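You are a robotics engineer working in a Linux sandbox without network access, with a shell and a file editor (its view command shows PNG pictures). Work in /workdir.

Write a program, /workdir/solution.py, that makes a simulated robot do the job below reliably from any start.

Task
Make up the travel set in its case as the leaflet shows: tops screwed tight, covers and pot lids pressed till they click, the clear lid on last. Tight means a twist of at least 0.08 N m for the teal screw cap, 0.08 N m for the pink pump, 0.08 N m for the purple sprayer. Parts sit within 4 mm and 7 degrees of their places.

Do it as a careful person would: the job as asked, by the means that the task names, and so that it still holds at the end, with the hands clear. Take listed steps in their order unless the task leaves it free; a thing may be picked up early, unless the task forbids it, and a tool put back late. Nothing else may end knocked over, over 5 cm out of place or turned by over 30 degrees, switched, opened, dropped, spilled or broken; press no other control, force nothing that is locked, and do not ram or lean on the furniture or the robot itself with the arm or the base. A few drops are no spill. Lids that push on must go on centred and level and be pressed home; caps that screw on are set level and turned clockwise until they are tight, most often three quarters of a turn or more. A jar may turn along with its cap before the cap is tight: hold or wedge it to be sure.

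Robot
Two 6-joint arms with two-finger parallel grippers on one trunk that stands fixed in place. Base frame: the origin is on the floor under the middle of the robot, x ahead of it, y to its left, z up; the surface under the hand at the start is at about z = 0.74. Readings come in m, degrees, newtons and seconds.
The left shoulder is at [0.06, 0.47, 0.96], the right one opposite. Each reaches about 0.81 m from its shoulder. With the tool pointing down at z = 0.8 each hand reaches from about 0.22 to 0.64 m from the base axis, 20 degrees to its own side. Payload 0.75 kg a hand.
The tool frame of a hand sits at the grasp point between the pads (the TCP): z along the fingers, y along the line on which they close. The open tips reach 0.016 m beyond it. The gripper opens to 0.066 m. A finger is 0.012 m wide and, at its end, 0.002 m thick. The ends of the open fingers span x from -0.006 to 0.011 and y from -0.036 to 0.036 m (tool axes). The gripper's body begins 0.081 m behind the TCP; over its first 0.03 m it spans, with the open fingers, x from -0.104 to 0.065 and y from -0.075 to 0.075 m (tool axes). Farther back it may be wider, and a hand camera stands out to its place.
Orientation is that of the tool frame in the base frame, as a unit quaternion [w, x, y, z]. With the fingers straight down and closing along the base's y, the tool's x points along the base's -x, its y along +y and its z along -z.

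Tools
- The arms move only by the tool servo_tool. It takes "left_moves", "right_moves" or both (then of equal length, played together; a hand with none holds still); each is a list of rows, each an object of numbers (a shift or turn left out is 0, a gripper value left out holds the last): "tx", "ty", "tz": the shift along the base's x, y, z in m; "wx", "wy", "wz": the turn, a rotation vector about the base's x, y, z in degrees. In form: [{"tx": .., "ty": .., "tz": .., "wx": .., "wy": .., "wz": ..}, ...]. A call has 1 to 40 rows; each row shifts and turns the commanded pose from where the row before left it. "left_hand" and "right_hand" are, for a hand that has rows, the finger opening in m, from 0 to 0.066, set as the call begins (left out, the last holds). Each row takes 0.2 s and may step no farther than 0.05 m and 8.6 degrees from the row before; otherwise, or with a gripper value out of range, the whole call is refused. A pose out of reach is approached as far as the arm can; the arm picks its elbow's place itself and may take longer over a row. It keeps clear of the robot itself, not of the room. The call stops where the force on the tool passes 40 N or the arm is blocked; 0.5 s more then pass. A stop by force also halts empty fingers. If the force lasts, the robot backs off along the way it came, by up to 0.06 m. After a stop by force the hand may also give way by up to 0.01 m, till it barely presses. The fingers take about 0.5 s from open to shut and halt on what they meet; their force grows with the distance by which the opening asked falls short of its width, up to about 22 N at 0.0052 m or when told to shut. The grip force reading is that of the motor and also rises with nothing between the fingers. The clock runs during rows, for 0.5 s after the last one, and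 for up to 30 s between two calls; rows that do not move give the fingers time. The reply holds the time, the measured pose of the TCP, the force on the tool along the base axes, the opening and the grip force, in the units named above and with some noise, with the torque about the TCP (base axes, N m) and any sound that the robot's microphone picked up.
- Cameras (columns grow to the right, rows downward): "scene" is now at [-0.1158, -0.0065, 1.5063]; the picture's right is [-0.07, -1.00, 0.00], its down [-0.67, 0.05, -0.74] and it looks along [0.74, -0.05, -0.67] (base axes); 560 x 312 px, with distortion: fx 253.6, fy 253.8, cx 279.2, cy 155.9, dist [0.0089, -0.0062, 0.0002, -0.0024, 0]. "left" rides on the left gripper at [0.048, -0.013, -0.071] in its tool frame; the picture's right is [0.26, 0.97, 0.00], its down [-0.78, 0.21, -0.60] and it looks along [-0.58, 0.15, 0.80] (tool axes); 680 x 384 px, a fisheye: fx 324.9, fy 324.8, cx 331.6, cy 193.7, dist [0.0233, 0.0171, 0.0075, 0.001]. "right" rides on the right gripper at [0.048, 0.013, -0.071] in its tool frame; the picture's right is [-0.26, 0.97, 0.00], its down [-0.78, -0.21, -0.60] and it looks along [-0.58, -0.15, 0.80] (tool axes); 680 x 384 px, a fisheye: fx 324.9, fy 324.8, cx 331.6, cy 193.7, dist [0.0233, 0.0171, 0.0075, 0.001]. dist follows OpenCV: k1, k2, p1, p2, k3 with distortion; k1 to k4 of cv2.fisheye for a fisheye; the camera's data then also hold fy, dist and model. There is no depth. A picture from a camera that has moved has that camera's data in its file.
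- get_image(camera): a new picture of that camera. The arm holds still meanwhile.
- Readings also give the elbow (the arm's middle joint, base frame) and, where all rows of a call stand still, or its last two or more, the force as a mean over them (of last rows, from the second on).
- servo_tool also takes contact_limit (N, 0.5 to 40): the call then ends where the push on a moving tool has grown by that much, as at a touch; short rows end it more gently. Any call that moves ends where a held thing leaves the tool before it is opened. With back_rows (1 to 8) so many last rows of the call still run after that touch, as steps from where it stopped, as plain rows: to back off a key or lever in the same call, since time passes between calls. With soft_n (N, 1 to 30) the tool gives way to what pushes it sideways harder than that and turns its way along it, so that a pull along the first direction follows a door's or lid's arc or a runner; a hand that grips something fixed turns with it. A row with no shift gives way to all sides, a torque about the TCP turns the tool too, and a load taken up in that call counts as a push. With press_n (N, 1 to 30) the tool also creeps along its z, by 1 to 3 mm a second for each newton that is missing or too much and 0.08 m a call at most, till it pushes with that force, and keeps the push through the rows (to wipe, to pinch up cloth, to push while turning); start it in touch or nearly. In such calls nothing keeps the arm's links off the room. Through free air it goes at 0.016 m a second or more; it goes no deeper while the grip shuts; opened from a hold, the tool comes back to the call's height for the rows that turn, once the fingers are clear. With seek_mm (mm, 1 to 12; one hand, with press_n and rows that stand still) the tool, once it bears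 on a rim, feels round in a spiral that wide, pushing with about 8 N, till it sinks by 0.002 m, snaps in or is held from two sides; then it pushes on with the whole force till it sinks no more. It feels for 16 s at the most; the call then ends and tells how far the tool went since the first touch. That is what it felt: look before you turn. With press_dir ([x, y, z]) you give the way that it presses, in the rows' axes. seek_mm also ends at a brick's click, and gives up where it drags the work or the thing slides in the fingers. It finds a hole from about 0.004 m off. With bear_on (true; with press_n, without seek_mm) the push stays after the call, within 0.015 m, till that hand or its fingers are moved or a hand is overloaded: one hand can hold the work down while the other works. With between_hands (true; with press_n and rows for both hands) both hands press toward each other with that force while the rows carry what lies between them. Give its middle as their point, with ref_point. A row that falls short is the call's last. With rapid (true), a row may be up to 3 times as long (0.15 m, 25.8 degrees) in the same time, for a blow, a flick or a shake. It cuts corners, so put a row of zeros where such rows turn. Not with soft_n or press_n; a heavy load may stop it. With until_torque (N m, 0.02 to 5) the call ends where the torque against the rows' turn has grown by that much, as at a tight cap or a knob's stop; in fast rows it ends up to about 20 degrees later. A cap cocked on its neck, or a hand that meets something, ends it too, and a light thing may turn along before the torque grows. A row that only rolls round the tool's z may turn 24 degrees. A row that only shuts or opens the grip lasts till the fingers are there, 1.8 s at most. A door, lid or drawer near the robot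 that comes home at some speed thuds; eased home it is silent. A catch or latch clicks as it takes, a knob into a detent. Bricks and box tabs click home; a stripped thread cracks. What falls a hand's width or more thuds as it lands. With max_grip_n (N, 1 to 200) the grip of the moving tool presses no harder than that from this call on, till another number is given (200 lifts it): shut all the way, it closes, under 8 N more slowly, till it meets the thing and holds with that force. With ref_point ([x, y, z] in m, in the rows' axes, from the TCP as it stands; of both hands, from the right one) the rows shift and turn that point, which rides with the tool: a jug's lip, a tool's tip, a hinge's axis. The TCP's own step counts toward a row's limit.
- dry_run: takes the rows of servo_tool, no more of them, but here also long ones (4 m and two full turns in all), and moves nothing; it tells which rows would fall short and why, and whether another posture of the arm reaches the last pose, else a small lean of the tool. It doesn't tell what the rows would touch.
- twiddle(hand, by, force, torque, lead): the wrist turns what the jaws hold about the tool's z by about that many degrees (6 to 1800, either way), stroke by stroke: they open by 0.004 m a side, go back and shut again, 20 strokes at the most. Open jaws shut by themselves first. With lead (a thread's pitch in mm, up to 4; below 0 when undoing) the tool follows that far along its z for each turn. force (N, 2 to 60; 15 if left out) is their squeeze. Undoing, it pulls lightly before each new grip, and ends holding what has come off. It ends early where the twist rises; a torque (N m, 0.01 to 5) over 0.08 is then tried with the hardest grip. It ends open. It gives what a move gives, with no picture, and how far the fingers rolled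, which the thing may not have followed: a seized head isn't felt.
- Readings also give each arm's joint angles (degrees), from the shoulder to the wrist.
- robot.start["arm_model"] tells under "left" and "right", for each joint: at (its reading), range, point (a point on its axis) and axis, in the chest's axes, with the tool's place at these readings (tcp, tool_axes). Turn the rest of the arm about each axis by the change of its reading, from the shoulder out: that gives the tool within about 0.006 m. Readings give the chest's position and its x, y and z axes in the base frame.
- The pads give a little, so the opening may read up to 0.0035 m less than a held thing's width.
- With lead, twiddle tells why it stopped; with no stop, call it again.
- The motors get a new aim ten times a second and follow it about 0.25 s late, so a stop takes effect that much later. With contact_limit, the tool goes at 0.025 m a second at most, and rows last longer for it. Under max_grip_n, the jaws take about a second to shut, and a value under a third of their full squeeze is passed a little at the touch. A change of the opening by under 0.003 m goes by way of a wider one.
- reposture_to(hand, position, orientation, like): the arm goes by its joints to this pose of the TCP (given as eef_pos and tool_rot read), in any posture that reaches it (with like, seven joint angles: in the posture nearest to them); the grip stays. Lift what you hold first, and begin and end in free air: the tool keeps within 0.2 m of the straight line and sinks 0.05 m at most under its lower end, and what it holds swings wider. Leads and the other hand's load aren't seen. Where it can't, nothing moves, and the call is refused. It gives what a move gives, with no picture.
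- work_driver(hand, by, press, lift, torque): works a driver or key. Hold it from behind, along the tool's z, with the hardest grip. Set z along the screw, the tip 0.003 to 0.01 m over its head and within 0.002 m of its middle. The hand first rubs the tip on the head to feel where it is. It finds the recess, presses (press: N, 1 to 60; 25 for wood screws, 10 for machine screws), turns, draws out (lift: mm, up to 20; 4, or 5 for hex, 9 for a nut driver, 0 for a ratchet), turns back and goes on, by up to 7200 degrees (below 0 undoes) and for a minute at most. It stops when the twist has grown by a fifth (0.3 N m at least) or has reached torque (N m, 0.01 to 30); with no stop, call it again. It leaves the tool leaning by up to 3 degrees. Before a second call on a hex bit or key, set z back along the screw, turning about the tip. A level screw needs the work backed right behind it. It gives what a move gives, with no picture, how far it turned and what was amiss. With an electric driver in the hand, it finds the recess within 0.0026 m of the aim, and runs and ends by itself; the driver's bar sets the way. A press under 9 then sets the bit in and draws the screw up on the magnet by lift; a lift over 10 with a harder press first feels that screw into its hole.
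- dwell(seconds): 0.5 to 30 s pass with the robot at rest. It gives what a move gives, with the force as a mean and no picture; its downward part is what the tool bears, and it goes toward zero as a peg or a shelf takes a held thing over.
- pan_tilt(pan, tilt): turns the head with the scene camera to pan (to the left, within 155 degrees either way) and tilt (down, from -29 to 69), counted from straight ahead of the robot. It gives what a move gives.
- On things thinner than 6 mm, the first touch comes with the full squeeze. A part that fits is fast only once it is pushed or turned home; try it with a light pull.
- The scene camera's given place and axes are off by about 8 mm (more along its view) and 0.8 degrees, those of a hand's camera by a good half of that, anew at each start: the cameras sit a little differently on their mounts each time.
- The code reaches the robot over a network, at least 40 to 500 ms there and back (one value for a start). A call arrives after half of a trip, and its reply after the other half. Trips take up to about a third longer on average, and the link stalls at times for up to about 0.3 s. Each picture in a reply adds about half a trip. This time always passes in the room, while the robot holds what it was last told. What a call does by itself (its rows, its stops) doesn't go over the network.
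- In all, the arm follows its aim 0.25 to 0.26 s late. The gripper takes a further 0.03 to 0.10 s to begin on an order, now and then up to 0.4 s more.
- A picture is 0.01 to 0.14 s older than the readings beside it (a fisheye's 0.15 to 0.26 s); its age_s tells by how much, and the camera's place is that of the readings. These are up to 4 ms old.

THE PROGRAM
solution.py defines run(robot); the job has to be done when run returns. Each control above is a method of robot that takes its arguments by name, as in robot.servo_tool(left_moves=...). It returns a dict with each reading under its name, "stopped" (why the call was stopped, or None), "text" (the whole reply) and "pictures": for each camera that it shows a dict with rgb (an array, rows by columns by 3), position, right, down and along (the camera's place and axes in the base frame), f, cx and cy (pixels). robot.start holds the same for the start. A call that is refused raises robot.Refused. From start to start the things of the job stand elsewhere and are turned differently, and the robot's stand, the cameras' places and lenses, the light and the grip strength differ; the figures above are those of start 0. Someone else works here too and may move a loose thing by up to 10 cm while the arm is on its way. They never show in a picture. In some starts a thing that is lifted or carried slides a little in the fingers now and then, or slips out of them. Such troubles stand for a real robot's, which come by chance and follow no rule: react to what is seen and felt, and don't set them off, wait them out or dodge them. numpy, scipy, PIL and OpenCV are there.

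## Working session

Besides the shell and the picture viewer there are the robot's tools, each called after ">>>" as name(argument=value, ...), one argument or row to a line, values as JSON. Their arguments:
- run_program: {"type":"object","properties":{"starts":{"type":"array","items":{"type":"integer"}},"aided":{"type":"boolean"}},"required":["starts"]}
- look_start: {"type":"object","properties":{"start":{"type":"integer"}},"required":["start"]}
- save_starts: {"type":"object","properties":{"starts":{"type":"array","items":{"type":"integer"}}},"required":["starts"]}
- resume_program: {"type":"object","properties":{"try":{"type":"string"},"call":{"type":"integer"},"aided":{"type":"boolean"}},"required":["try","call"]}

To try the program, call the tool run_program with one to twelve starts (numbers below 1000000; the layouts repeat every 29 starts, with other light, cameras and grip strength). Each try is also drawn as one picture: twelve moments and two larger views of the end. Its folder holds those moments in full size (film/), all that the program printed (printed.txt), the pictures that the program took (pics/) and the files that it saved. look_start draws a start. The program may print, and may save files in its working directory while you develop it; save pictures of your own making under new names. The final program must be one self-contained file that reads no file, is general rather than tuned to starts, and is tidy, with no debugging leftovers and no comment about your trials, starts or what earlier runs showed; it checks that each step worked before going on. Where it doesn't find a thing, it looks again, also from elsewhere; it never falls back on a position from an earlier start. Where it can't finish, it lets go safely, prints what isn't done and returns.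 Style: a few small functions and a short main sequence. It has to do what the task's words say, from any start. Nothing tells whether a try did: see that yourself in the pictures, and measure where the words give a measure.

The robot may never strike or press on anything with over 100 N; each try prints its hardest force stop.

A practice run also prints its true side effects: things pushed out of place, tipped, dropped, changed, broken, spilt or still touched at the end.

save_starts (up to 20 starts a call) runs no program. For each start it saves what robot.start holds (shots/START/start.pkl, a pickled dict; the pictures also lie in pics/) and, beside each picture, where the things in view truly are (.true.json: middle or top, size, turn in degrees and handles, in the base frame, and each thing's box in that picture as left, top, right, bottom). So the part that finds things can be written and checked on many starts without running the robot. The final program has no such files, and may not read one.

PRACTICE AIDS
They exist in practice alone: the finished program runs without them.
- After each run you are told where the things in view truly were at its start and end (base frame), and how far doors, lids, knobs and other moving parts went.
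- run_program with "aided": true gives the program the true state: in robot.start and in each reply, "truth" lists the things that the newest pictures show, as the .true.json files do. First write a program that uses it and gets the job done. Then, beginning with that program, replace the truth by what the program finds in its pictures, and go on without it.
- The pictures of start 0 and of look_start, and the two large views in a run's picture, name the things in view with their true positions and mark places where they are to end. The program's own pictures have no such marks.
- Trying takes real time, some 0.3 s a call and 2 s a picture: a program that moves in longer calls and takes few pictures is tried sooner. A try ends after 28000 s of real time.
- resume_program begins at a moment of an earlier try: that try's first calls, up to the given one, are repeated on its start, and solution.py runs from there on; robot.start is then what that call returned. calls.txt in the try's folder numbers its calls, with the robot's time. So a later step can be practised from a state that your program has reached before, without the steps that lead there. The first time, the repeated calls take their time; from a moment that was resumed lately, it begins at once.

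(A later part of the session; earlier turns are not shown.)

```bash
cd /workdir && cat src/85_work.py src/90_main.py
```

```text
# ---------------------------------------------------------------- handling the parts

TIGHT, THREAD = 0.08, 720  # the twist at which a top is tight (N m), and about how far it turns till then


class Packer(Scout):
    """Carries the parts to their seats and fastens them."""

    def refit(self, part, views):
        """Updates a resting part's pose, or gives it up if it is not there any more."""
        fit = surest(lambda reaches: self.scene.fit_resting(part, views, part.place, reaches))
        newest = self.scene.fit(part, views[-1:], fit.place, [1] * 6, (4, 3))
        if any(each.share < 0.6 and each.sought > 25 for each in (fit, newest)):
            part.lose()
            raise Trouble(f"the {part.name} is not where it was")
        if fit.count > 25:
            part.place = fit.place

    def pick(self, transfer):
        part, arm, hold, views = transfer.part, transfer.arm, transfer.hold, []
        if abs(part.place[2, 2]) < 0.999 or transfer.cost > AWKWARD:
            side = unit((part.place @ hold)[:3, 1] * (1, 1, 0))
            self.look_at(part.middle, np.copysign(150, side @ (arm.shoulder - part.middle)) * side + (0, 0, 160), [arm])
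            views.append(arm.look())
        self.travel(arm, part.place @ hold @ rise(-90), opening=OPEN, rest=2)
        views.append(arm.look())
        self.refit(part, views)
        near = part.place @ hold @ rise(-45)
        roomy = self.scene.gaps(arm_points(arm, near, OPEN), [part]).min() > 6
        arm.glide(near, step=25, opening=OPEN if roomy else transfer.grip.opening, rest=2)
        views.append(arm.look())
        self.refit(part, views)
        arm.glide(part.place @ hold @ rise(-20), opening=transfer.grip.opening)
        arm.reckon_aim()
        arm.glide(part.place @ hold, step=7)
        arm.settle(part.place @ hold, PINCH, 1.2)
        miss = twist(pose(-PINCH) @ inv(arm.tool) @ part.place @ hold @ pose(PINCH)) * (1, 0, 1, 0, 1, 0)  # the pads undo the rest
        self.held = pose(PINCH + miss[:3], miss[3:]) @ pose(-PINCH) @ inv(hold)
        if not arm.shut_on(transfer.grip.width):
            raise Trouble(f"the fingers have missed the {part.name}")
        self.load = part
        in_case = CASE_BODIES[0].gap(local(self.scene.case, part.middle[None]) * (1, 1, 0)) < 1
        arm.glide(arm.raised(arm.tool_at(arm.goal), 25 + in_case * part.kind.lead))

    def check_hold(self):
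        """Measures how the load sits in the fingers, if the picture tells. Returns the picture."""
        arm, part, view = self.arm, self.load, self.arm.look()
        spread = (1, 0.3, 1, 0.3, 2 if part.kind in (BOTTLE, PUMP, CLEAR_LID) else 0.5, 0.3)
        fit = surest(lambda reaches: self.scene.fit(part, [view], arm.tool @ self.held, spread, reaches, arm.tool @ pose(PINCH)))
        if fit.share > 0.55 and fit.count > 20:
            self.held = inv(arm.tool) @ fit.place
        part.place = arm.tool @ self.held
        return view

    def release(self, opening):
        arm = self.arm
        arm.move(arm.joints)
        arm.open(opening)
        if self.load:
            self.load.place, self.load = arm.tool @ self.held, None
        arm.glide(arm.tool_at(arm.goal) @ rise(-30))
        arm.glide(arm.tool_at(arm.goal) @ rise(-30), step=15, opening=OPEN, rest=2)

    def set_down(self, place, opening):
        arm = self.arm
        self.travel(arm, rise(25) @ place @ inv(self.held), rest=2)
        with suppress(Trouble):
            self.check_hold()
        arm.glide(rise(4) @ place @ inv(self.held))
        arm.glide(rise(-1) @ place @ inv(self.held), pace=3)
        self.release(opening)

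    def sight_seat(self, part, view):
        """The part's seat as this picture has it."""
        scene, base = self.scene, part.base
        fit = scene.fit_case(view, scene.case, (3, 3, 1, 0.3, 0.3, 2), (10, 6, 3, 2))
        case = fit.place if fit.share > 0.6 and fit.count > 40 else scene.case
        if base:
            fit = scene.fit(base, [view], case @ base.seat, (1, 1, 0.3, 0.3, 0.3, 0.5), (6, 3, 3))
            if fit.share > 0.6 and fit.count > 25:
                case = fit.place @ inv(base.seat)
        return case @ part.seat

    def sink(self, tool, point, narrows, end):
        """Lowers the load till it bears, or the tool is at the end's height over the pose. Returns that height.

        A point of the tool is steered to its place, and by little steps through the height of the narrows."""
        arm, lag, error = self.arm, 0, carry(tool, point) - carry(self.arm.tool, point)
        while -error[2] > end + 1 and lag < 6:
            height = -error[2]
            step = 1.4 if norm(error[:2]) < 0.8 else 0.5
            if not narrows - 3 < height < narrows + 5:
                step = min(7 - lag, height - (narrows + 4 if height > narrows else end))
            steering = arm.wrist_step(point, 0.5 * error) * (height > self.load.kind.entry - 3)
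            arm.move(arm.joints_for(rise(-step) @ arm.tool_at(arm.goal)) + steering, pace=4)
            error = carry(tool, point) - carry(arm.tool, point)
            lag = max(0, lag + step - 1.5 * (height + error[2]))
        return -error[2]

    def insert(self, part, turn):
        """Lowers the load into or onto its seat, turned so on it. Tells whether it went."""
        arm, kind = self.arm, part.kind
        seat, above = self.scene.case @ part.seat, max(kind.lead + 5, kind.entry + 10)
        self.travel(arm, rise(above + 4) @ seat @ turn @ inv(self.held) @ rise(-25), rest=2)
        tool = self.sight_seat(part, self.check_hold()) @ turn @ inv(self.held)
        arm.glide(rise(above) @ tool, rest=2)
        arm.reckon_aim()
        if kind.lead > kind.entry:
            tip = carry(self.held, (0, 0, kind.corners[:, 2].min()))
            arm.settle(rise(above) @ tool, tip, 1.5)
            if self.sink(tool, tip, kind.lead, kind.entry + 9) > kind.entry + 13:
                return False
            arm.drive(rest=1)
        tool = self.sight_seat(part, self.check_hold()) @ turn @ inv(self.held)
        arm.glide(rise(kind.entry + 5) @ tool)
        arm.settle(rise(kind.entry + 5) @ tool, self.held[:3, 3], 1)
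        return self.sink(tool, self.held[:3, 3], kind.entry, kind.slack) < (kind.entry + kind.slack) / 2

    def press(self):
        """Pushes down, harder and harder, till there is a click."""
        arm = self.arm
        for push in (10, 18, 24, 30):
            if not arm.clicked:
                arm.move(arm.joints_for(arm.lowered(0)), push=push)
        return arm.clicked

    def seat(self, transfer):
        part, arm, turn = self.load, self.arm, inv(self.scene.case @ self.load.seat) @ transfer.goal
        arm.clicked = False
        for shift in ((0, 0, 0), (0, 0, 0), (1.5, 0, 0), (-1.5, 0, 0), (0, 1.5, 0), (0, -1.5, 0)):
            if self.insert(part, pose(shift) @ turn) and (part.kind not in (COVER, POT_LID) or self.press()):
                break
            arm.glide(rise(part.kind.lead + 8) @ transfer.goal @ inv(self.held))
        else:
            raise Trouble(f"the {part.name} does not go into its place")
        part.place, part.seated, part.fast = self.scene.case @ part.seat, True, part.kind not in (CAP, PUMP)
        self.load = None
        self.release(transfer.grip.opening)

    def screw(self, part):
        """Turns a top clockwise, stroke by stroke, till it again and again resists with more than the twist asked for."""
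        arm, holds = plan_stroke(self.scene, self.arms, part)
        self.travel(arm, part.place @ holds[0] @ rise(-45), opening=OPEN, rest=2)
        resisted = 0
        while not part.fast:
            centre = self.sight_seat(part, arm.look())
            path = arm.joints_for(centre @ holds)
            arm.glide(centre @ holds[0], opening=42)
            arm.settle(centre @ holds[0], PINCH, 1)
            overdue = part.turned > 1.25 * THREAD
            if part.turned > 4 * THREAD or not arm.shut_on(26, force=200 if overdue else 16):
                raise Trouble(f"the {part.name} does not screw on")
            start = arm.tool
            arm.move(*path[1:], push=8 if overdue else 3, until_torque=1.25 * TIGHT)
            stroke = -difference(arm.tool, start)[5]
            resisted = (resisted * (stroke < 25) + 1) * bool(arm.stopped)
            part.turned += stroke
            part.fast = resisted >= (2 if part.turned > 0.9 * THREAD else 5)
            if not part.fast:
                arm.move(arm.joints)
                arm.open(42)
                arm.move(*path[np.abs(path - arm.joints).max(axis=1).argmin()::-1], rest=2)
                arm.reckon_aim()
        self.release(42)

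    def find_case_again(self):
        """Notes where the case is now; it is loose."""
        scene = self.scene
        for offset in ((-60, 0, 270), (-30, 0, 340), (-200, 0, 340)):
            self.look_at(scene.case[:3, 3], offset)
            view = self.arm.look()
            for guess in (scene.case, rough_fit(view, scene.case, CASE_EDGES[::3], view.whiteness, 30), spot_case(view)[1]):
                fit = scene.fit_case(view, guess, (10, 10, 10, 3, 3, 5), (6, 4, 3, 2))
                if fit.share > 0.6 and fit.count > 100:
                    return scene.move_case(fit.place)
        raise Trouble("the case is not to be seen")

    def recover(self, transfer=None, source=None):
        """Frees the hand after a mishap, and puts back what it still holds."""
        arm = self.arm
        with suppress(Trouble):
            if self.load and arm.shut_on(transfer.grip.width):
                self.set_down(source, transfer.grip.opening)
        if self.load:
            self.load.place, self.load = arm.tool @ self.held, None
        with suppress(Trouble):
            arm.open(arm.opening + 12)
        arm.glide(arm.raised(arm.tool, 50))

    def carry_out(self, transfer):
        part, source = transfer.part, transfer.part.place
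        try:
            self.pick(transfer)
            if transfer.final:
                self.seat(transfer)
            else:
                self.set_down(transfer.goal, transfer.grip.opening)
        except Trouble:
            if part.place is not None:
                part.failures += (self.arm.tool,)
                self.recover(transfer, source)
                if not part.seated:
                    part.lose()
                self.find_case_again()
            raise

    def advance(self, part):
        """Does the next thing that the part needs."""
        for lost in self.scene.missing:
            self.search(lost)
        if part.seated:
            try:
                self.screw(part)
            except Trouble:
                self.recover()
                raise
            finally:
                self.find_case_again()
        elif transfer := plan_step(self.scene, self.arms, part):
            self.carry_out(transfer)
        else:
            part.lose()
            raise Trouble(f"there is no way to take hold of the {part.name}")

    def make_room(self):
        """Fetches the parts from behind the case while it is still empty."""
        for part in self.scene.parts[1:]:
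            with suppress(Trouble):
                for _ in range(2):
                    transfer = part.place is not None and plan_rescue(self.scene, self.arms, part)
                    if not transfer:
                        break
                    self.carry_out(transfer)

    def fit_in(self, part):
        for step in itertools.takewhile(lambda _: not part.fast, itertools.count()):
            if step > 7:
                raise Trouble(f"the {part.name} could not be fitted")
            try:
                self.advance(part)
            except Trouble as trouble:
                print(f"{part.name}: {trouble}")


def run(robot):
    packer = Packer(robot)
    packer.get_bearings()
    packer.make_room()
    for part in packer.scene.parts:
        packer.fit_in(part)
    packer.withdraw()
```

```bash
cd /workdir && cat src/40_view.py src/50_calibrate.py src/80_look.py
```

```text
# ---------------------------------------------------------------- pictures

def camera_pose(picture):
    u, _, v = np.linalg.svd(np.c_[picture["right"], picture["down"], picture["along"]])
    matrix = pose(1000 * np.array(picture["position"]))
    matrix[:3, :3] = u @ v
    return matrix


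def sample(image, pixels):
    return cv2.remap(image, pixels.astype(np.float32), None, cv2.INTER_LINEAR, borderMode=cv2.BORDER_REPLICATE)


def grown(mask, pixels):
    disc = cv2.getStructuringElement(cv2.MORPH_ELLIPSE, (2 * pixels + 1,) * 2)
    return cv2.dilate(mask.astype(np.uint8), disc) > 0


# Each colour's hue between the hues at which it has faded out, and its least saturation.
HUES = {"navy": (170, 224, 278, 0.13), "teal": (120, 180, 214, 0.13), "pink": (268, 336, 392, 0.085),
        "purple": (225, 256, 320, 0.1), "yellow": (36, 47, 100, 0.2), "green": (55, 104, 165, 0.13)}


class View:
    """A picture with its camera's pose and the pixels that are of no use."""

    def __init__(self, picture, camera, balance=1):
        self.raw, self.balance = np.asarray(picture["rgb"], np.uint8), balance
        self.camera, self.eye = camera, camera[:3, 3]
        self.fisheye = picture["model"] == "fisheye"
        self.focal = np.array([picture["f"], picture["fy"]])
        self.centre = np.array([picture["cx"], picture["cy"]]) - 0.5
        self.distortion = np.array(picture["dist"], float)
        rows, columns = np.indices(self.raw.shape[:2])
        self.hidden = np.hypot(columns - self.centre[0], rows - self.centre[1]) > 1.11 * self.focal[0]
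        self.hidden[:2] = self.hidden[-2:] = self.hidden[:, :2] = self.hidden[:, -2:] = True

    def project(self, points):
        local = (points - self.eye) @ self.camera[:3, :3]
        radius, k = norm(local[..., :2], axis=-1) + 1e-9, self.distortion
        if self.fisheye:
            a = np.arctan2(radius, local[..., 2])
            bent = a * (1 + a * a * (k[0] + a * a * (k[1] + a * a * (k[2] + a * a * k[3]))))
        else:
            a = np.minimum(radius / np.maximum(local[..., 2], 1), 2)
            bent = a * (1 + a * a * (k[0] + a * a * k[1]))
        return local[..., :2] * (bent / radius)[..., None] * self.focal + self.centre

    def rays(self, pixels):
        lens = cv2.fisheye if self.fisheye else cv2
        flat = ((np.reshape(pixels, (-1, 1, 2)) - self.centre) / self.focal).astype(float)
        flat = lens.undistortPoints(flat, np.eye(3), self.distortion)[:, 0]
        return unit(np.c_[flat, np.ones(len(flat))]) @ self.camera[:3, :3].T

    def on_level(self, pixels, height):
        rays = self.rays(pixels)
        return self.eye + rays * (height - self.eye[2]) / np.minimum(rays[:, 2:], -1e-3)

    def cover(self, points, margin=0):
        """The pixels that a convex thing takes up."""
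        mask = np.zeros(self.hidden.shape, np.uint8)
        corners = np.clip(self.project(points), -2000, 2000) * 16
        cv2.fillConvexPoly(mask, cv2.convexHull(corners.astype(np.int32)), 1, shift=4)
        return grown(mask, margin)

    def first_met(self, points, bodies):
        """At what share of their length the lines of sight to the points meet the first of the bodies (inf if never)."""
        shares, rays = np.full(len(points), np.inf), unit(points - self.eye)
        for place, solid in bodies:
            middle = carry(place, solid.middle) - self.eye
            if middle @ middle - (rays @ middle).max(initial=0) ** 2 < solid.radius ** 2:
                shares = np.minimum(shares, solid.met(local(place, self.eye), local(place, points), 0.5))
        return shares

    def shows(self, pixels):
        index = np.clip(np.round(pixels), 0, np.array(self.hidden.shape[::-1]) - 1).astype(int)
        return ~self.hidden[index[..., 1], index[..., 0]]

    @property
    def rgb(self):
        return self.raw * np.float32(self.balance)

    @property
    @lru_cache(maxsize=6)
    def whiteness(self):
        return np.minimum.reduce(cv2.split(self.rgb))

    @property
    @lru_cache(maxsize=6)
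    def brightness(self):
        return np.maximum.reduce(cv2.split(self.rgb))

    @lru_cache(maxsize=4)
    def tint(self, colour):
        """How much of the colour each pixel has."""
        low, hue, high = np.radians(HUES[colour][:3])
        shares = [np.sin(np.radians([0, 120, 240]) - end) / np.sin(hue - end) for end in (low, high)]
        return np.minimum(*cv2.split(cv2.transform(self.rgb, np.array(shares)))).clip(0)

    @lru_cache(maxsize=6)
    def purity(self, colour):
        """The tint with light and shade somewhat evened out."""
        return 120 * self.tint(colour) / (self.brightness + 60)

    def saturation(self, colour, points):
        pixels = self.project(points)[None]
        return sample(self.tint(colour), pixels)[0] / (sample(self.brightness, pixels)[0] + 5)

    def patches(self, colour):
        if colour == "navy":  # walls and table have its hue, but are not darker than what is round them
            around = cv2.morphologyEx(self.whiteness, cv2.MORPH_CLOSE, np.ones((71, 71)))
            return (self.tint(colour) > HUES[colour][3] * self.brightness) & (self.whiteness < 0.75 * around)
        smooth = [cv2.GaussianBlur(image, (0, 0), 0.8) for image in (self.tint(colour), self.brightness)]
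        return smooth[0] > HUES[colour][3] * (smooth[1] + 25)

    def contours(self, place, solids):
        """For each solid, those of its bounding edges that none of the others crosses."""
        eye = carry(inv(place), self.eye)
        for solid in solids:
            edges = solid.contour(eye, max(1.2, solid.radius / 20))
            for other in solids:
                edges = edges if other is solid else edges[np.isinf(other.met(eye, edges[:, 0], 0.7))]
            yield solid, edges

    def edge_pixels(self, place, edges):
        """Where edges (rows of point, tangent, outward) show, with their outward normals."""
        pixels, ahead, outside = (self.project(carry(place, edges[:, 0] + 0.1 * step))
                                  for step in (0, edges[:, 1], edges[:, 2]))
        normals = unit((ahead - pixels)[:, ::-1] * [1, -1])
        return pixels, normals * np.sign(np.sum((outside - pixels) * normals, axis=1))[:, None]

    def match(self, place, edges, image, reach, least, zoom=1):
        """Pairs each edge point with the nearest steep outward fall of the image. So many pixels as zoom count as one."""
        (pixels, normals), reach = self.edge_pixels(place, edges), reach * zoom
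        if not len(edges):
            return Matches(self, edges[:, 0], pixels, normals, 0)
        steps = np.arange(-reach - 2, reach + 2.1, 0.5)
        lines = pixels[:, None] + normals[:, None] * steps[:, None]
        along = normals[:, None, ::-1] * [1, -1]
        profile = sum(sample(image, lines + k * along) for k in (-1, 0, 1)) / 3
        fall = -2 * ndimage.gaussian_filter1d(profile, 1.5, axis=1, order=1)
        fall = fall if fall.ndim == 2 else norm(fall, axis=2)
        before, here, after, steps = fall[:, 3:-5], fall[:, 4:-4], fall[:, 5:-3], steps[4:-4]
        merit = here * (here >= before) * (here > after) * (here > least) * np.exp(-0.5 * (steps / reach) ** 2)
        merit *= self.shows(lines[:, 4:-4])
        best = np.arange(len(pixels)), merit.argmax(axis=1)
        bow = np.minimum(before[best] - 2 * here[best] + after[best], -1e-6)
        found = pixels + normals * (steps[best[1]] + 0.25 * (before[best] - after[best]) / bow)[:, None]
        shown = self.shows(pixels)
        good = shown & (merit[best] > 0)
        return Matches(self, edges[good, 0], found[good], normals[good] / zoom, int(shown.sum()))


@dataclass
class Matches:
    view: View
    points: np.ndarray
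    pixels: np.ndarray
    normals: np.ndarray
    sought: int

    def errors(self, place):
        return np.sum((self.view.project(carry(place, self.points)) - self.pixels) * self.normals, axis=1)


@dataclass
class Fit:
    place: np.ndarray
    sought: int  # edge points that should show
    count: int  # those that agree
    information: np.ndarray

    @property
    def share(self):
        return self.count / max(1, self.sought)


def fit_edges(find_matches, guess, spread, reaches, pivot=None, bleed=0.15):
    """Moves a pose about a pivot till its edges lie on those in the pictures, searching ever more narrowly."""
    pivot = pose(guess[:3, 3]) if pivot is None else pivot
    offset = inv(pivot) @ guess
    change = np.zeros(7)  # the last entry: how far all edges bleed outward, in pixels

    def moved(x):
        return pivot @ pose(x[:3], x[3:6]) @ offset

    def residual(x):
        place = moved(x)
        return np.concatenate([group.errors(place) for group in groups] + [[]]) + x[6]

    for reach in reaches:
        groups = [group for group in find_matches(moved(change), reach) if group.sought]
        change, errors, information = solve(residual, np.r_[spread, bleed], change, max(0.4, reach / 4), 3)
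    count = int(np.sum(np.abs(errors) < max(0.9, 0.45 * reaches[-1])))
    return Fit(moved(change), sum(group.sought for group in groups), count, information[:6, :6])


def surest(attempt):
    """The best of a narrow search and, unless that is convincing, of wider ones."""
    fits = []
    for reaches in ((4, 3, 3), (9, 5, 3, 3), (18, 10, 6, 3, 3)):
        if not fits or fits[-1].share < 0.9:
            fits.append(attempt(reaches))
    return max(fits, key=lambda fit: fit.share)


def rough_fit(view, guess, edges, image, reach):
    """Slides, turns and scales the edges' picture to where it fits best; gives that pose."""
    slope = np.stack(np.gradient(cv2.GaussianBlur(image, (0, 0), 2.5))[::-1], axis=-1)
    slope *= (~view.hidden / (norm(slope, axis=2) + 4))[..., None]
    pixels, normals = view.edge_pixels(guess, edges)
    middle, limit = pixels.mean(axis=0), np.array(image.shape[::-1]) - 1
    shifts = np.mgrid[-reach:reach + 1:3, -reach:reach + 1:3].reshape(2, -1).T
    trials = []
    for angle, size in itertools.product((-6, -3, 0, 3, 6), (0.92, 0.96, 1, 1.04, 1.08)):
        shape = (pixels - middle) @ spin(angle)[:2, :2] * size + middle
        index = np.clip(np.round(shape).astype(int) + shifts[:, None], 0, limit)
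        scores = -np.einsum("spk,pk->s", slope[index[..., 1], index[..., 0]], normals)
        trials.append((scores.max(), shape + shifts[scores.argmax()]))
    best = max(trials, key=first)[1]
    change = solve(lambda x: (view.project(carry(nudged(guess, x), edges[:, 0])) - best).ravel() / 10,
                   (30, 30, 30, 3, 3, 3))[0]
    return nudged(guess, change)


# ---------------------------------------------------------------- the case and the calibration

def spot_case(view):
    """The case's rough pose and how well it matches, from a plan view of the picture."""
    cell = 4
    grid = np.mgrid[150:900:cell, -600:700:cell, DECK:DECK + 1].squeeze().transpose(1, 2, 0)
    plan = sample(view.whiteness, view.project(grid))
    trials = []
    for angle in range(0, 360, 5):
        template = np.zeros((57, 57), np.float32)
        for shape, shade in [((59, 86), 1.0)] + [(cutout, 0.3) for cutout in CASE_CUTOUTS]:
            corners = carry(spin(angle), outline(*shape)[:, 0])[:, 1::-1] / cell + 28
            cv2.fillConvexPoly(template, np.round(corners * 16).astype(np.int32), shade, shift=4)
        _, score, _, (column, row) = cv2.minMaxLoc(cv2.matchTemplate(plan, template, cv2.TM_CCOEFF_NORMED))
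        trials.append((score, pose(grid[row + 28, column + 28], (0, 0, angle))))
    return max(trials, key=first)


def colour_balance(views, case):
    """Gains that give the felt in front of the case its known colour."""
    felt = carry(case, np.mgrid[-180:-90:10, -200:200:10, FELT - DECK:FELT - DECK + 1].reshape(3, -1).T)
    colours = np.concatenate([sample(view.rgb, view.project(felt)[None])[0, view.shows(view.project(felt))] for view in views])
    return np.array([1.03, 1, 0.94]) / np.median((colours + 1) / (colours[:, 1:2] + 1), axis=0)


def whitening(fit, noise):
    return np.linalg.cholesky(inv(inv(fit.information) + np.diag(np.square(noise)))).T


class Calibration:
    """Finds an arm's joint offsets, the pose of its base and that of its camera on the hand."""

    SPREAD = (1, 0.5, 0.6, 2, 2, 2) + (15, 15, 1.5, 0.3, 0.3, 1) + (4, 4, 4, 0.5, 0.5, 0.5)

    def __init__(self, arm, scene):
        self.arm, self.scene, self.case, self.given_mount = arm, scene, scene.case, arm.mount
        self.values, self.sightings, self.fingers = np.zeros(18), [], None
        self.views, self.readings = [], []

    def unpack(self, x):
        return x[:6], nudged(pose(self.arm.shoulder), x[6:12]), nudged(self.given_mount, x[12:])

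    def residual(self, x):
        offsets, base, mount = self.unpack(x)
        errors = [weights @ difference(base @ self.arm.chain(reading + offsets) @ mount @ seen, self.case)
                  for reading, seen, weights in self.sightings]
        if self.fingers:
            seen, weights = self.fingers
            errors.append(weights @ twist(mount @ seen))
        return np.concatenate(errors)

    def update(self):
        self.values = solve(self.residual, self.SPREAD, self.values, scale=4)[0]
        self.arm.offsets, self.arm.base, self.arm.mount = self.unpack(self.values)
        for view, reading in zip(self.views, self.readings):
            view.camera[:] = self.arm.tool_at(reading + self.arm.offsets) @ self.arm.mount

    def sight_case(self, search=0):
        """Takes a picture and uses it if the case shows within so many pixels of where it is expected."""
        view = self.arm.look()
        view.hidden = grown(view.hidden, 8 if search else 0)
        self.views.append(view)
        self.readings.append(self.arm.reading)
        guess = rough_fit(view, self.case, CASE_EDGES[::3], view.whiteness, search) if search else self.case
        fit = self.scene.fit_case(view, guess, (20, 20, 20, 5, 5, 5), (6, 4, 3, 2, 1.5))
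        if fit.share > 0.6 and fit.count > 180:
            weights = whitening(fit, (0.2, 0.2, 0.25, 0.07, 0.07, 0.07))
            self.sightings.append((self.arm.reading, inv(view.camera) @ fit.place, weights))
            self.update()

    def sight_fingers(self):
        """In the mean of the pictures the room blurs away and the fingers stay."""
        darkness = -sum(view.rgb.mean(axis=2) for view in self.views) / len(self.views)
        view, edges = View(self.arm.robot.start["pictures"][self.arm.side], self.arm.mount), finger_edges(OPEN)
        fit = fit_edges(lambda place, reach: [view.match(place, edges, darkness, reach, 3)],
                        np.eye(4), (1.5, 1.5, 1.5, 0.5, 0.5, 3), (14, 8, 4, 2))
        if fit.share > 0.6:
            self.fingers = inv(view.camera) @ fit.place, whitening(fit, (0.15, 0.15, 0.2, 0.05, 0.05, 0.05))
            self.update()


def viewpoint(arm, target, distance, swing, lean, roll):
    """Joint angles that show the target just beyond the fingertips, or None if there are none."""
    bearing = heading(target - arm.shoulder) + swing
    for more in range(0, 50, 4):
        tool = hand_pose((0, 0, 0), bearing, lean + more, roll)
        tool[:3, 3] = target - tool[:3, :3] @ (arm.mount[:3, 3] + distance * unit(np.array([-0.3, -0.12 * arm.sense, 1])))
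        q = arm.joints_for(tool)
        if np.all((q > JOINT_LOW) & (q < JOINT_HIGH)):
            return q
    return None


def calibrate(arm, scene):
    calibration, case = Calibration(arm, scene), scene.case
    for distance, swing, lean, roll in ((270, 0, 0, 0), (290, -55, 28, 0), (340, 0, 35, 15), (290, 55, 28, 0),
                                        (255, 40, 15, 110), (270, -10, 35, 120), (290, 0, 10, 10),
                                        (270, -10, 30, -90), (255, -30, 5, -120)):
        q = viewpoint(arm, case[:3, 3], distance, arm.sense * swing, lean, arm.sense * roll)
        if q is not None:
            arm.move(q, opening=OPEN, rest=2)
            calibration.sight_case(66 if len(calibration.sightings) < 3 else 24)
    if len(calibration.sightings) < 5:
        raise Trouble(f"the {arm.side} camera does not make out the case")
    calibration.sight_fingers()
    arm.balance = colour_balance(calibration.views, case)
    for view in calibration.views:
        view.balance = arm.balance
    return calibration


# ---------------------------------------------------------------- moving about and looking

class Scout:
    """Moves the arms about the table, one at a time, and finds the things on it."""

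    def __init__(self, robot):
        self.robot, self.arms = robot, [Arm(robot, side) for side in ("left", "right")]
        self.arm = self.arms[0]  # the one at work
        self.scene, self.load, self.held = None, None, None  # the part in its hand, and that part's pose from the tool

    def travel(self, arm, tool, **options):
        if arm is not self.arm:
            self.withdraw()
        self.arm = arm
        arm.move(*plan_path(self.scene, arm, tool, self.load, self.held), pace=36 if self.load else 48, **options)
        arm.reckon_aim()

    def withdraw(self):
        self.travel(self.arm, self.arm.rest)

    def look_at(self, target, offset, arms=None):
        """Takes a camera to about that offset from the target."""
        self.travel(*plan_view(self.scene, arms or self.arms, self.arm, target, offset), opening=OPEN, rest=2)

    def look_round(self, target, yaw=0):
        views = []
        for side in range(4):
            self.look_at(target, carry(spin(yaw + 90 * side), (120, 0, 200)))
            views.append(self.arm.look())
        return views

    def overview(self):
        picture = self.robot.get_image(camera="scene")["pictures"]["scene"]
        return View(picture, camera_pose(picture))

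    def find_case(self):
        """Sets up the scene from the head's camera. Returns the picture."""
        for arm in self.arms:
            arm.move(arm.joints_for(arm.rest))
        for pan, down in ((0, 52), (12, 48), (-12, 48), (0, 42)):
            self.robot.pan_tilt(pan=pan, tilt=down)
            view = self.overview()
            likeness, case = spot_case(view)
            if likeness > 0.5:
                self.scene, view.balance = Scene(case, spot_sheet(view, case)), colour_balance([view], case)
                return view
        raise Trouble("the case is not to be seen")

    def sweep(self, arm, shift=0):
        """Takes a camera over that arm's half of the table, and yields at each stop."""
        for row, x in enumerate((190, 30, -130)):
            for y in (100, 270, 440)[::(-1) ** row]:
                self.look_at(carry(self.scene.board, (x - shift, -arm.sense * (y + shift), 0)), (0, arm.sense * shift, 310))
                yield

    def get_bearings(self):
        """Finds the case, calibrates both arms by it and takes stock of the table."""
        overview, calibrations = self.find_case(), {}
        for arm in self.arms:
            self.travel(arm, arm.rest)
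            calibrations[arm] = calibrate(arm, self.scene)
        for arm in reversed(self.arms):
            for _ in self.sweep(arm):
                calibrations[self.arm].sight_case()
        views = [view for calibration in calibrations.values() for view in calibration.views]
        self.scene.fit_sheet(views)
        self.take_stock(views + [overview])

    def take_stock(self, views):
        """Tells the missing parts in the pictures, with a closer look at whatever is unclear."""
        scene = self.scene
        for colour in HUES:
            recognise(scene, colour, views)
        for colour in HUES:
            for spot in itertools.islice(leads(scene, views, colour), 3):
                if scene.lacks(colour):
                    views += self.look_round(spot)
                    recognise(scene, colour, views)
        for part in scene.parts:
            if part.place is not None and part.doubtful:
                views += self.look_round(part.middle, heading(part.place[:, 0 if abs(part.place[2, 2]) > 0.7 else 2]))
                part.lose()
                recognise(scene, part.colour, views)
                part.doubtful = False

    def search(self, part):
        """Looks for a part where it was last, then all over the table."""
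        views = []
        if part.place is None and part.last_seen is not None:
            views += self.look_round(part.last_seen)
            if norm(part.last_seen[:2] - (self.scene.case @ part.seat)[:2, 3]) < 25:
                find_on_seat(self.scene, part, views)
            self.take_stock(views)
        for shift, arm in itertools.product((0, 70), sorted(self.arms, key=lambda arm: arm is not self.arm)):
            if part.place is None:
                views += [self.arm.look() for _ in self.sweep(arm, shift)]
                self.take_stock(views)
        if part.place is None:
            raise Trouble(f"the {part.name} is not to be found")
```

```bash
cd /workdir && cat src/60_scene.py
```

```text
# ---------------------------------------------------------------- what is where

class Scene:
    """What is known of the things on the table."""

    def __init__(self, case, sheet):
        self.case, self.sheet, self.parts = case, sheet, leaflet()
        self.board = case @ pose((-40, 0, FELT - DECK))

    @property
    def missing(self):
        return [part for part in self.parts if part.place is None]

    def lacks(self, colour):
        return [part for part in self.missing if part.colour == colour]

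    def move_case(self, case):
        self.case = pose(np.r_[case[:2, 3], DECK], (0, 0, heading(case[:, 0])))
        for part in self.parts:
            part.place = self.case @ part.seat if part.seated else part.place

    def at_turn_of(self, part):
        """The scene as it will be when the steps before the part's are done."""
        scene, step = copy(self), self.parts.index(part)
        scene.parts = [replace(other, place=self.case @ other.seat) for other in self.parts[:step]] + self.parts[step:]
        return scene

    def furniture(self):
        return [(self.board, solid) for solid in FIXTURES] + [(self.sheet, SHEET_BODY), (np.eye(4), TRUNK)]

    def bodies(self, but=()):
        """Pose and solid of everything that stands on the table."""
        things = [(part.place, solid) for part in self.parts if part.place is not None and part not in but for solid in part.kind.bodies]
        return things + [(self.case, solid) for solid in CASE_BODIES if solid not in but] + self.furniture()

    def floor(self, points, margin=0):
        """The height of the table or the board under the points."""
        on_board = np.all(np.abs(local(self.board, points)[..., :2]) < np.add(BOARD_HALVES, margin), axis=-1)
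        return np.where(on_board, FELT, TABLE)

    def headroom(self, points, margin=0):
        return (points[..., 2] - self.floor(points, margin)).min(axis=-1)

    def gaps(self, points, but=(), far=20):
        """How near the points come to each of the things about them."""
        low, high, gaps = points.min(axis=0), points.max(axis=0), [far]
        for place, solid in self.bodies(but):
            middle = carry(place, solid.middle)
            if norm(middle - np.clip(middle, low, high)) < solid.radius + far:
                gaps.append(solid.gap(local(place, points), far))
        return np.array(gaps)

    def clear(self, points, but, margin):
        """Whether the points keep off everything, and stay above whatever has not been found."""
        unseen = max([part.kind.bodies[-1].high[2] for part in self.missing], default=0)
        return points[:, 2].min() > FELT + unseen + margin and self.gaps(points, but, margin).min() >= margin

    def in_sight(self, view, points, but):
        return view.shows(view.project(points)) & (view.first_met(points, self.bodies(but)) > 1)

    def standing_out(self, view, part, points, white):
        """Which points of a part's outline show, and against something of another colour."""
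        kin = [(other.place, solid) for other in self.parts if other is not part and other.colour == part.colour
               and other.place is not None for solid in other.kind.solids if not solid.shade]
        alike = np.where(white, view.first_met(points, [(self.case, CASE_BODIES[0]), (self.sheet, SHEET_BODY)]), view.first_met(points, kin))
        nearest = view.first_met(points, self.bodies([part]))
        return (nearest > 1) & ((alike > nearest) | np.isinf(alike))

    def fit_case(self, view, guess, spread, reaches):
        edges = CASE_EDGES[self.in_sight(view, carry(self.case, CASE_EDGES[:, 0]), CASE_BODIES + self.parts[-1:])]
        return fit_edges(lambda place, reach: [view.match(place, edges, view.whiteness, reach, 4)], guess, spread, reaches)

    def fit_sheet(self, views):
        views = sorted(views, key=lambda view: -view.shows(view.project(carry(self.sheet, SHEET_EDGES[:, 0]))).sum())[:6]
        self.sheet = fit_edges(lambda place, reach: [view.match(place, SHEET_EDGES, view.whiteness, reach, 8) for view in views],
                               self.sheet, (20, 20, 0.01, 0.01, 0.01, 3), (20, 12, 6, 3)).place

    def fit(self, part, views, guess, spread, reaches, pivot=None):
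        """Fits a part's pose to the pictures. The spread holds for the pivot's frame, else for its middle."""
        pivot = pose(carry(guess, part.kind.middle)) if pivot is None else pivot

        def find(place, reach):
            matches = []
            for view in views:
                solids, edges = zip(*view.contours(place, part.kind.solids))
                counts = [len(own) for own in edges]
                white = np.repeat([solid.shade > 0 for solid in solids], counts)
                seen = self.standing_out(view, part, carry(place, np.concatenate(edges)[:, 0]), white)
                zoom = max(1, np.sqrt(300 / norm(view.eye - pivot[:3, 3])))
                for solid, own, shown in zip(solids, edges, np.split(seen, np.cumsum(counts))):
                    image = solid.shade * view.whiteness if solid.shade else view.purity(part.colour)
                    matches.append(view.match(place, own[shown], image, reach, 2, zoom))
            return matches

        fit = fit_edges(find, guess, spread, reaches, pivot, bleed=0.4)
        if not part.kind.period:
            fit.place = fit.place @ spin(-twist(inv(guess) @ fit.place)[5])
        return fit

    def rests_near(self, kind, place):
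        """The poses much like this one in which a part lies flat on the table, the board or the case."""
        up, corners = place[2, :3], carry(place, kind.corners)
        side = 90 * np.round(heading(up) / 90) if kind is BOTTLE else heading(up)
        levels = {self.floor(corners, 3).max(), self.floor(corners, -3).min(), DECK}
        for angle, level in itertools.product(kind.tilts, levels):
            turn = Rotation.align_vectors([up], [(spin(side) @ pitch(angle))[:3, 2]])[0].as_rotvec()
            flat = place @ pose(kind.middle, np.degrees(turn)) @ pose(-kind.middle)
            hover = carry(flat, kind.corners)[:, 2].min() - level
            if norm(turn) < 0.5 and abs(hover) < 11:
                yield rise(-hover) @ flat

    def fit_resting(self, part, views, guess, reaches):
        """Fits a part that rests somewhere: flat, unless the pictures clearly speak against that."""
        free = self.fit(part, views, guess, (8, 8, 5 if len(views) > 2 else 0.3, 8, 8, 15), reaches)
        flat = [self.fit(part, views, place, (5, 5, 0.01, 0.01, 0.01, 4), (5,) + reaches[-2:])
                for place in self.rests_near(part.kind, free.place) if free.share > 0.4]
        return max([free] + flat, key=lambda fit: fit.share - 0.07 * (fit is free))


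def spot_sheet(view, case):
    """The pose behind the case at which the leaflet's outline stands out most."""
    shifts, trials = np.mgrid[110:260:4, -160:220:4, 0:1].reshape(3, -1).T[:, None], []
    for yaw in range(-16, 17, 2):
        place = case @ pose((0, 0, TABLE - DECK), (0, 0, yaw))
        inside, outside = (sample(view.whiteness, view.project(carry(place, SHEET_EDGES[:, 0] + step * SHEET_EDGES[:, 2]) + shifts))
                           for step in (-8, 8))
        scores = (inside - outside).mean(axis=1)
        trials.append((scores.max(), pose(shifts[scores.argmax(), 0]) @ place))
    return max(trials, key=first)[1]


# ---------------------------------------------------------------- telling the parts

def blobs(scene, views, colour):
    """The patches of a colour that no known thing accounts for, the largest first."""
    known = [carry(part.place, solid.points) for part in scene.parts if part.colour == colour and part.place is not None
             for solid in part.kind.solids if solid.shade < 1]
    if colour in CASE_MARKS:
        known.append(carry(scene.case @ pose(CASE_MARKS[colour] + (0,)), ring(0, 8, 18, 0)))
    found = []
    for view in views:
        mask = view.patches(colour) & ~view.hidden
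        for points in known:
            mask &= ~view.cover(points, 3)
        mask = cv2.morphologyEx(mask.astype(np.uint8), cv2.MORPH_OPEN, np.ones((3, 3)))
        for blob in cv2.findContours(mask, cv2.RETR_EXTERNAL, cv2.CHAIN_APPROX_SIMPLE)[0]:
            if cv2.contourArea(blob) > (150 if view.fisheye else 15):
                feet = view.on_level(blob, TABLE)
                printed = any(solid.met(local(place, view.eye), local(place, feet), 3).max() < 1 for place, solid in scene.furniture())
                if (colour == "navy" or not printed) and scene.floor(spot_of(view, blob[:, 0], colour), 220) == FELT:
                    found.append((view, blob[:, 0]))
    return sorted(found, key=lambda pair: -cv2.contourArea(pair[1]))


def spot_of(view, blob, colour):
    """About where the thing that a blob shows is."""
    return view.on_level(blob.mean(axis=0), FELT + (CLEAR_LID.middle[2] if colour == "navy" else 20))[0]


def leads(scene, views, colour):
    """Spots worth a closer look for the missing parts of a colour, the likeliest first."""
    found = blobs(scene, views, colour) if scene.lacks(colour) else []
    spots = np.array([spot_of(view, blob, colour) for view, blob in found])
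    weights = np.array([1 + 3 * any(guesses(scene, part.kind, *pair) for part in scene.lacks(colour)) for pair in found])
    while weights.any():
        near = norm(spots - spots[:, None], axis=2) < 50
        best = np.argmax(near @ weights + weights)
        weights[near[best]] = 0
        yield spots[best]


def guesses(scene, kind, view, blob):
    """The resting poses whose silhouettes are most like the blob."""
    corner, size = np.reshape(cv2.boundingRect(blob), (2, 2)) + [[-20], [40]]
    wanted = cv2.fillPoly(np.zeros(size[::-1], np.uint8), [blob - corner], 1)
    middle, trials = np.argwhere(wanted).mean(axis=0)[::-1] + corner, []
    for angle in kind.tilts:
        rest = kind.resting((0, 0, 0), angle, 0)
        height = carry(rest, kind.middle)[2]
        on_case = CASE_BODIES[0].gap(local(scene.case, view.on_level(middle, DECK + height)) - (0, 0, height + 1)) < 0
        level = DECK if on_case else scene.floor(view.on_level(middle, FELT + height)[0])
        spot = view.on_level(middle, level + height)[0] - (0, 0, height)
        for yaw in range(0, 360 if angle % 180 else {BOTTLE: 90, CLEAR_LID: 180}.get(kind, 1), 15 if angle else 6):
            place, drawn = pose(spot, (0, 0, yaw)) @ rest, np.zeros_like(wanted)
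            for solid in kind.solids[:1 if kind.shell else 2]:
                pixels = np.round(view.project(carry(place, solid.points)) - corner)
                cv2.fillConvexPoly(drawn, cv2.convexHull(pixels.astype(np.int32)), 1)
            trials.append((np.sum(drawn & wanted) / np.sum(drawn | wanted), place))
    chosen, least = [], max(0.66, max(trials, key=first)[0] - 0.14)
    for likeness, place in sorted(trials, key=first, reverse=True):
        if likeness > least and all(place[:3, 2] @ other[:3, 2] < 0.5 for _, other in chosen):
            chosen.append((likeness, place))
    return chosen[:5]


def witnesses(scene, part, views, place):
    """The nearest few pictures that would show the part at that place."""
    middle = carry(place, [part.kind.middle])
    nearest = sorted((view for view in views if view.fisheye), key=lambda view: norm(view.eye - middle))
    return list(itertools.islice((view for view in nearest if scene.in_sight(view, middle, [part])[0]), 4))


def explain(scene, parts, views, view, blob):
    """Fits of the parts to a blob, the likeliest tried first, till one is convincing."""
    trials = [(likeness, guess, part) for part in parts for likeness, guess in guesses(scene, part.kind, view, blob)]
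    for _, guess, part in sorted(trials, key=first, reverse=True):
        nearest = witnesses(scene, part, views, guess)
        if len(nearest) > 1:
            fit = scene.fit_resting(part, nearest, guess, (12, 8, 5, 3, 3))
            yield fit, part
            if fit.share > 0.93:
                return


def recognise(scene, colour, views):
    """Looks for the missing parts of a colour in the pictures and notes the poses of those that show."""
    parts, finds = scene.lacks(colour), []
    for view, blob in blobs(scene, views, colour) if parts else ():
        sure = {part: view.project(carry(fit.place, part.kind.middle)) for fit, part in finds if fit.share > 0.85}
        if all(cv2.pointPolygonTest(blob, pixel, True) < -3 for pixel in sure.values()) and len(finds) < 40:
            finds += explain(scene, [part for part in parts if part not in sure], views, view, blob)
    for fit, part in sorted(finds, key=lambda find: -find[0].share):
        if part.place is None and fit.share > 0.65 and scene.gaps(carry(fit.place, [part.kind.middle]), CASE_BODIES).min() > 5:
            place, lead = likeliest_way_round(scene, part, views, fit.place)
            part.place = scene.fit_resting(part, witnesses(scene, part, views, place), place, (5, 3, 2)).place
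            part.doubtful = lead < 0.4 or fit.share < 0.8
    return finds


def find_on_seat(scene, part, views):
    """Notes the part's pose if it has come to rest on its seat."""
    seat = scene.case @ part.seat @ rise(part.kind.slack)
    fit = scene.fit(part, witnesses(scene, part, views, seat), seat, (2, 2, 4, 6, 6, 2), (9, 5, 3, 3))
    if fit.share > 0.8 and fit.count > 80 and norm(fit.place[:3, 3] - seat[:3, 3]) < 5:
        part.place = fit.place


def label_clue(scene, part, view, place):
    """Above zero if the bottle's label shows on the side where this pose has it, below if that is plain."""
    face = place @ pose((17.4, 0, 45))
    points, eye = carry(face, np.mgrid[0:1, -8:9:4, -8:9:4].reshape(3, -1).T), local(face, view.eye)
    if unit(eye)[0] < 0.3 or norm(eye) > 450 or not scene.in_sight(view, points, [part]).all():
        return 0
    return 0.5 - np.mean(view.saturation(part.colour, points) > 1.8 * HUES[part.colour][3])


def mouth_clue(scene, part, view, place):
    """Above zero if a round part's upper end looks as it should at this pose: open for a pot, else closed."""
    radius, _, length = part.kind.solids[-1].high
    top = place @ rise(length)
    inside, rim = (np.concatenate([ring(0, *[share * radius] * 3) for share in shares]) for shares in ((0.3, 0.6), (0.87,)))
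    eye = local(top, view.eye)
    if unit(eye)[2] < 0.3 or norm(eye) > 450 or scene.in_sight(view, carry(top, inside), [part]).mean() < 0.9:
        return 0
    middle, edge, bottom = (sample(view.brightness, view.project(points)[None]) + 1
                            for points in (carry(top, inside), carry(top, rim), carry(place, inside)))
    if part.kind is not COVER:
        closed = np.percentile(middle, 20) / np.median(edge) / 0.72
    elif abs(place[2, 2]) > 0.7:  # a cover is see-through: its closed end catches the light, and its mouth is paler
        closed = np.median(middle) / np.median(bottom)
    else:
        near, far = (np.median(view.saturation(part.colour, carry(end, inside))) + 0.01 for end in (top, place))
        closed = near / far / 1.13
    return np.clip(np.log(closed), -0.35, 0.35) * (-1 if part.kind is POT else 1) * unit(eye)[2] * 400 / max(norm(eye), 200)


def likeliest_way_round(scene, part, views, place):
    """Of the poses with the same outline, the one that the pictures speak for, and its lead over the next."""
    if part.kind in (PUMP, CLEAR_LID):
        return place, 1
    if part.kind is BOTTLE:
        clue, places = label_clue, [place @ spin(90 * side) for side in range(4)]
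    else:
        clue, places = mouth_clue, [place, place @ part.kind.turned_over]
    clues = [0.1 * place[2, 2] + sum(clue(scene, part, view, place) for view in views) for place in places]
    return places[np.argmax(clues)], np.diff(np.sort(clues))[-1]
```

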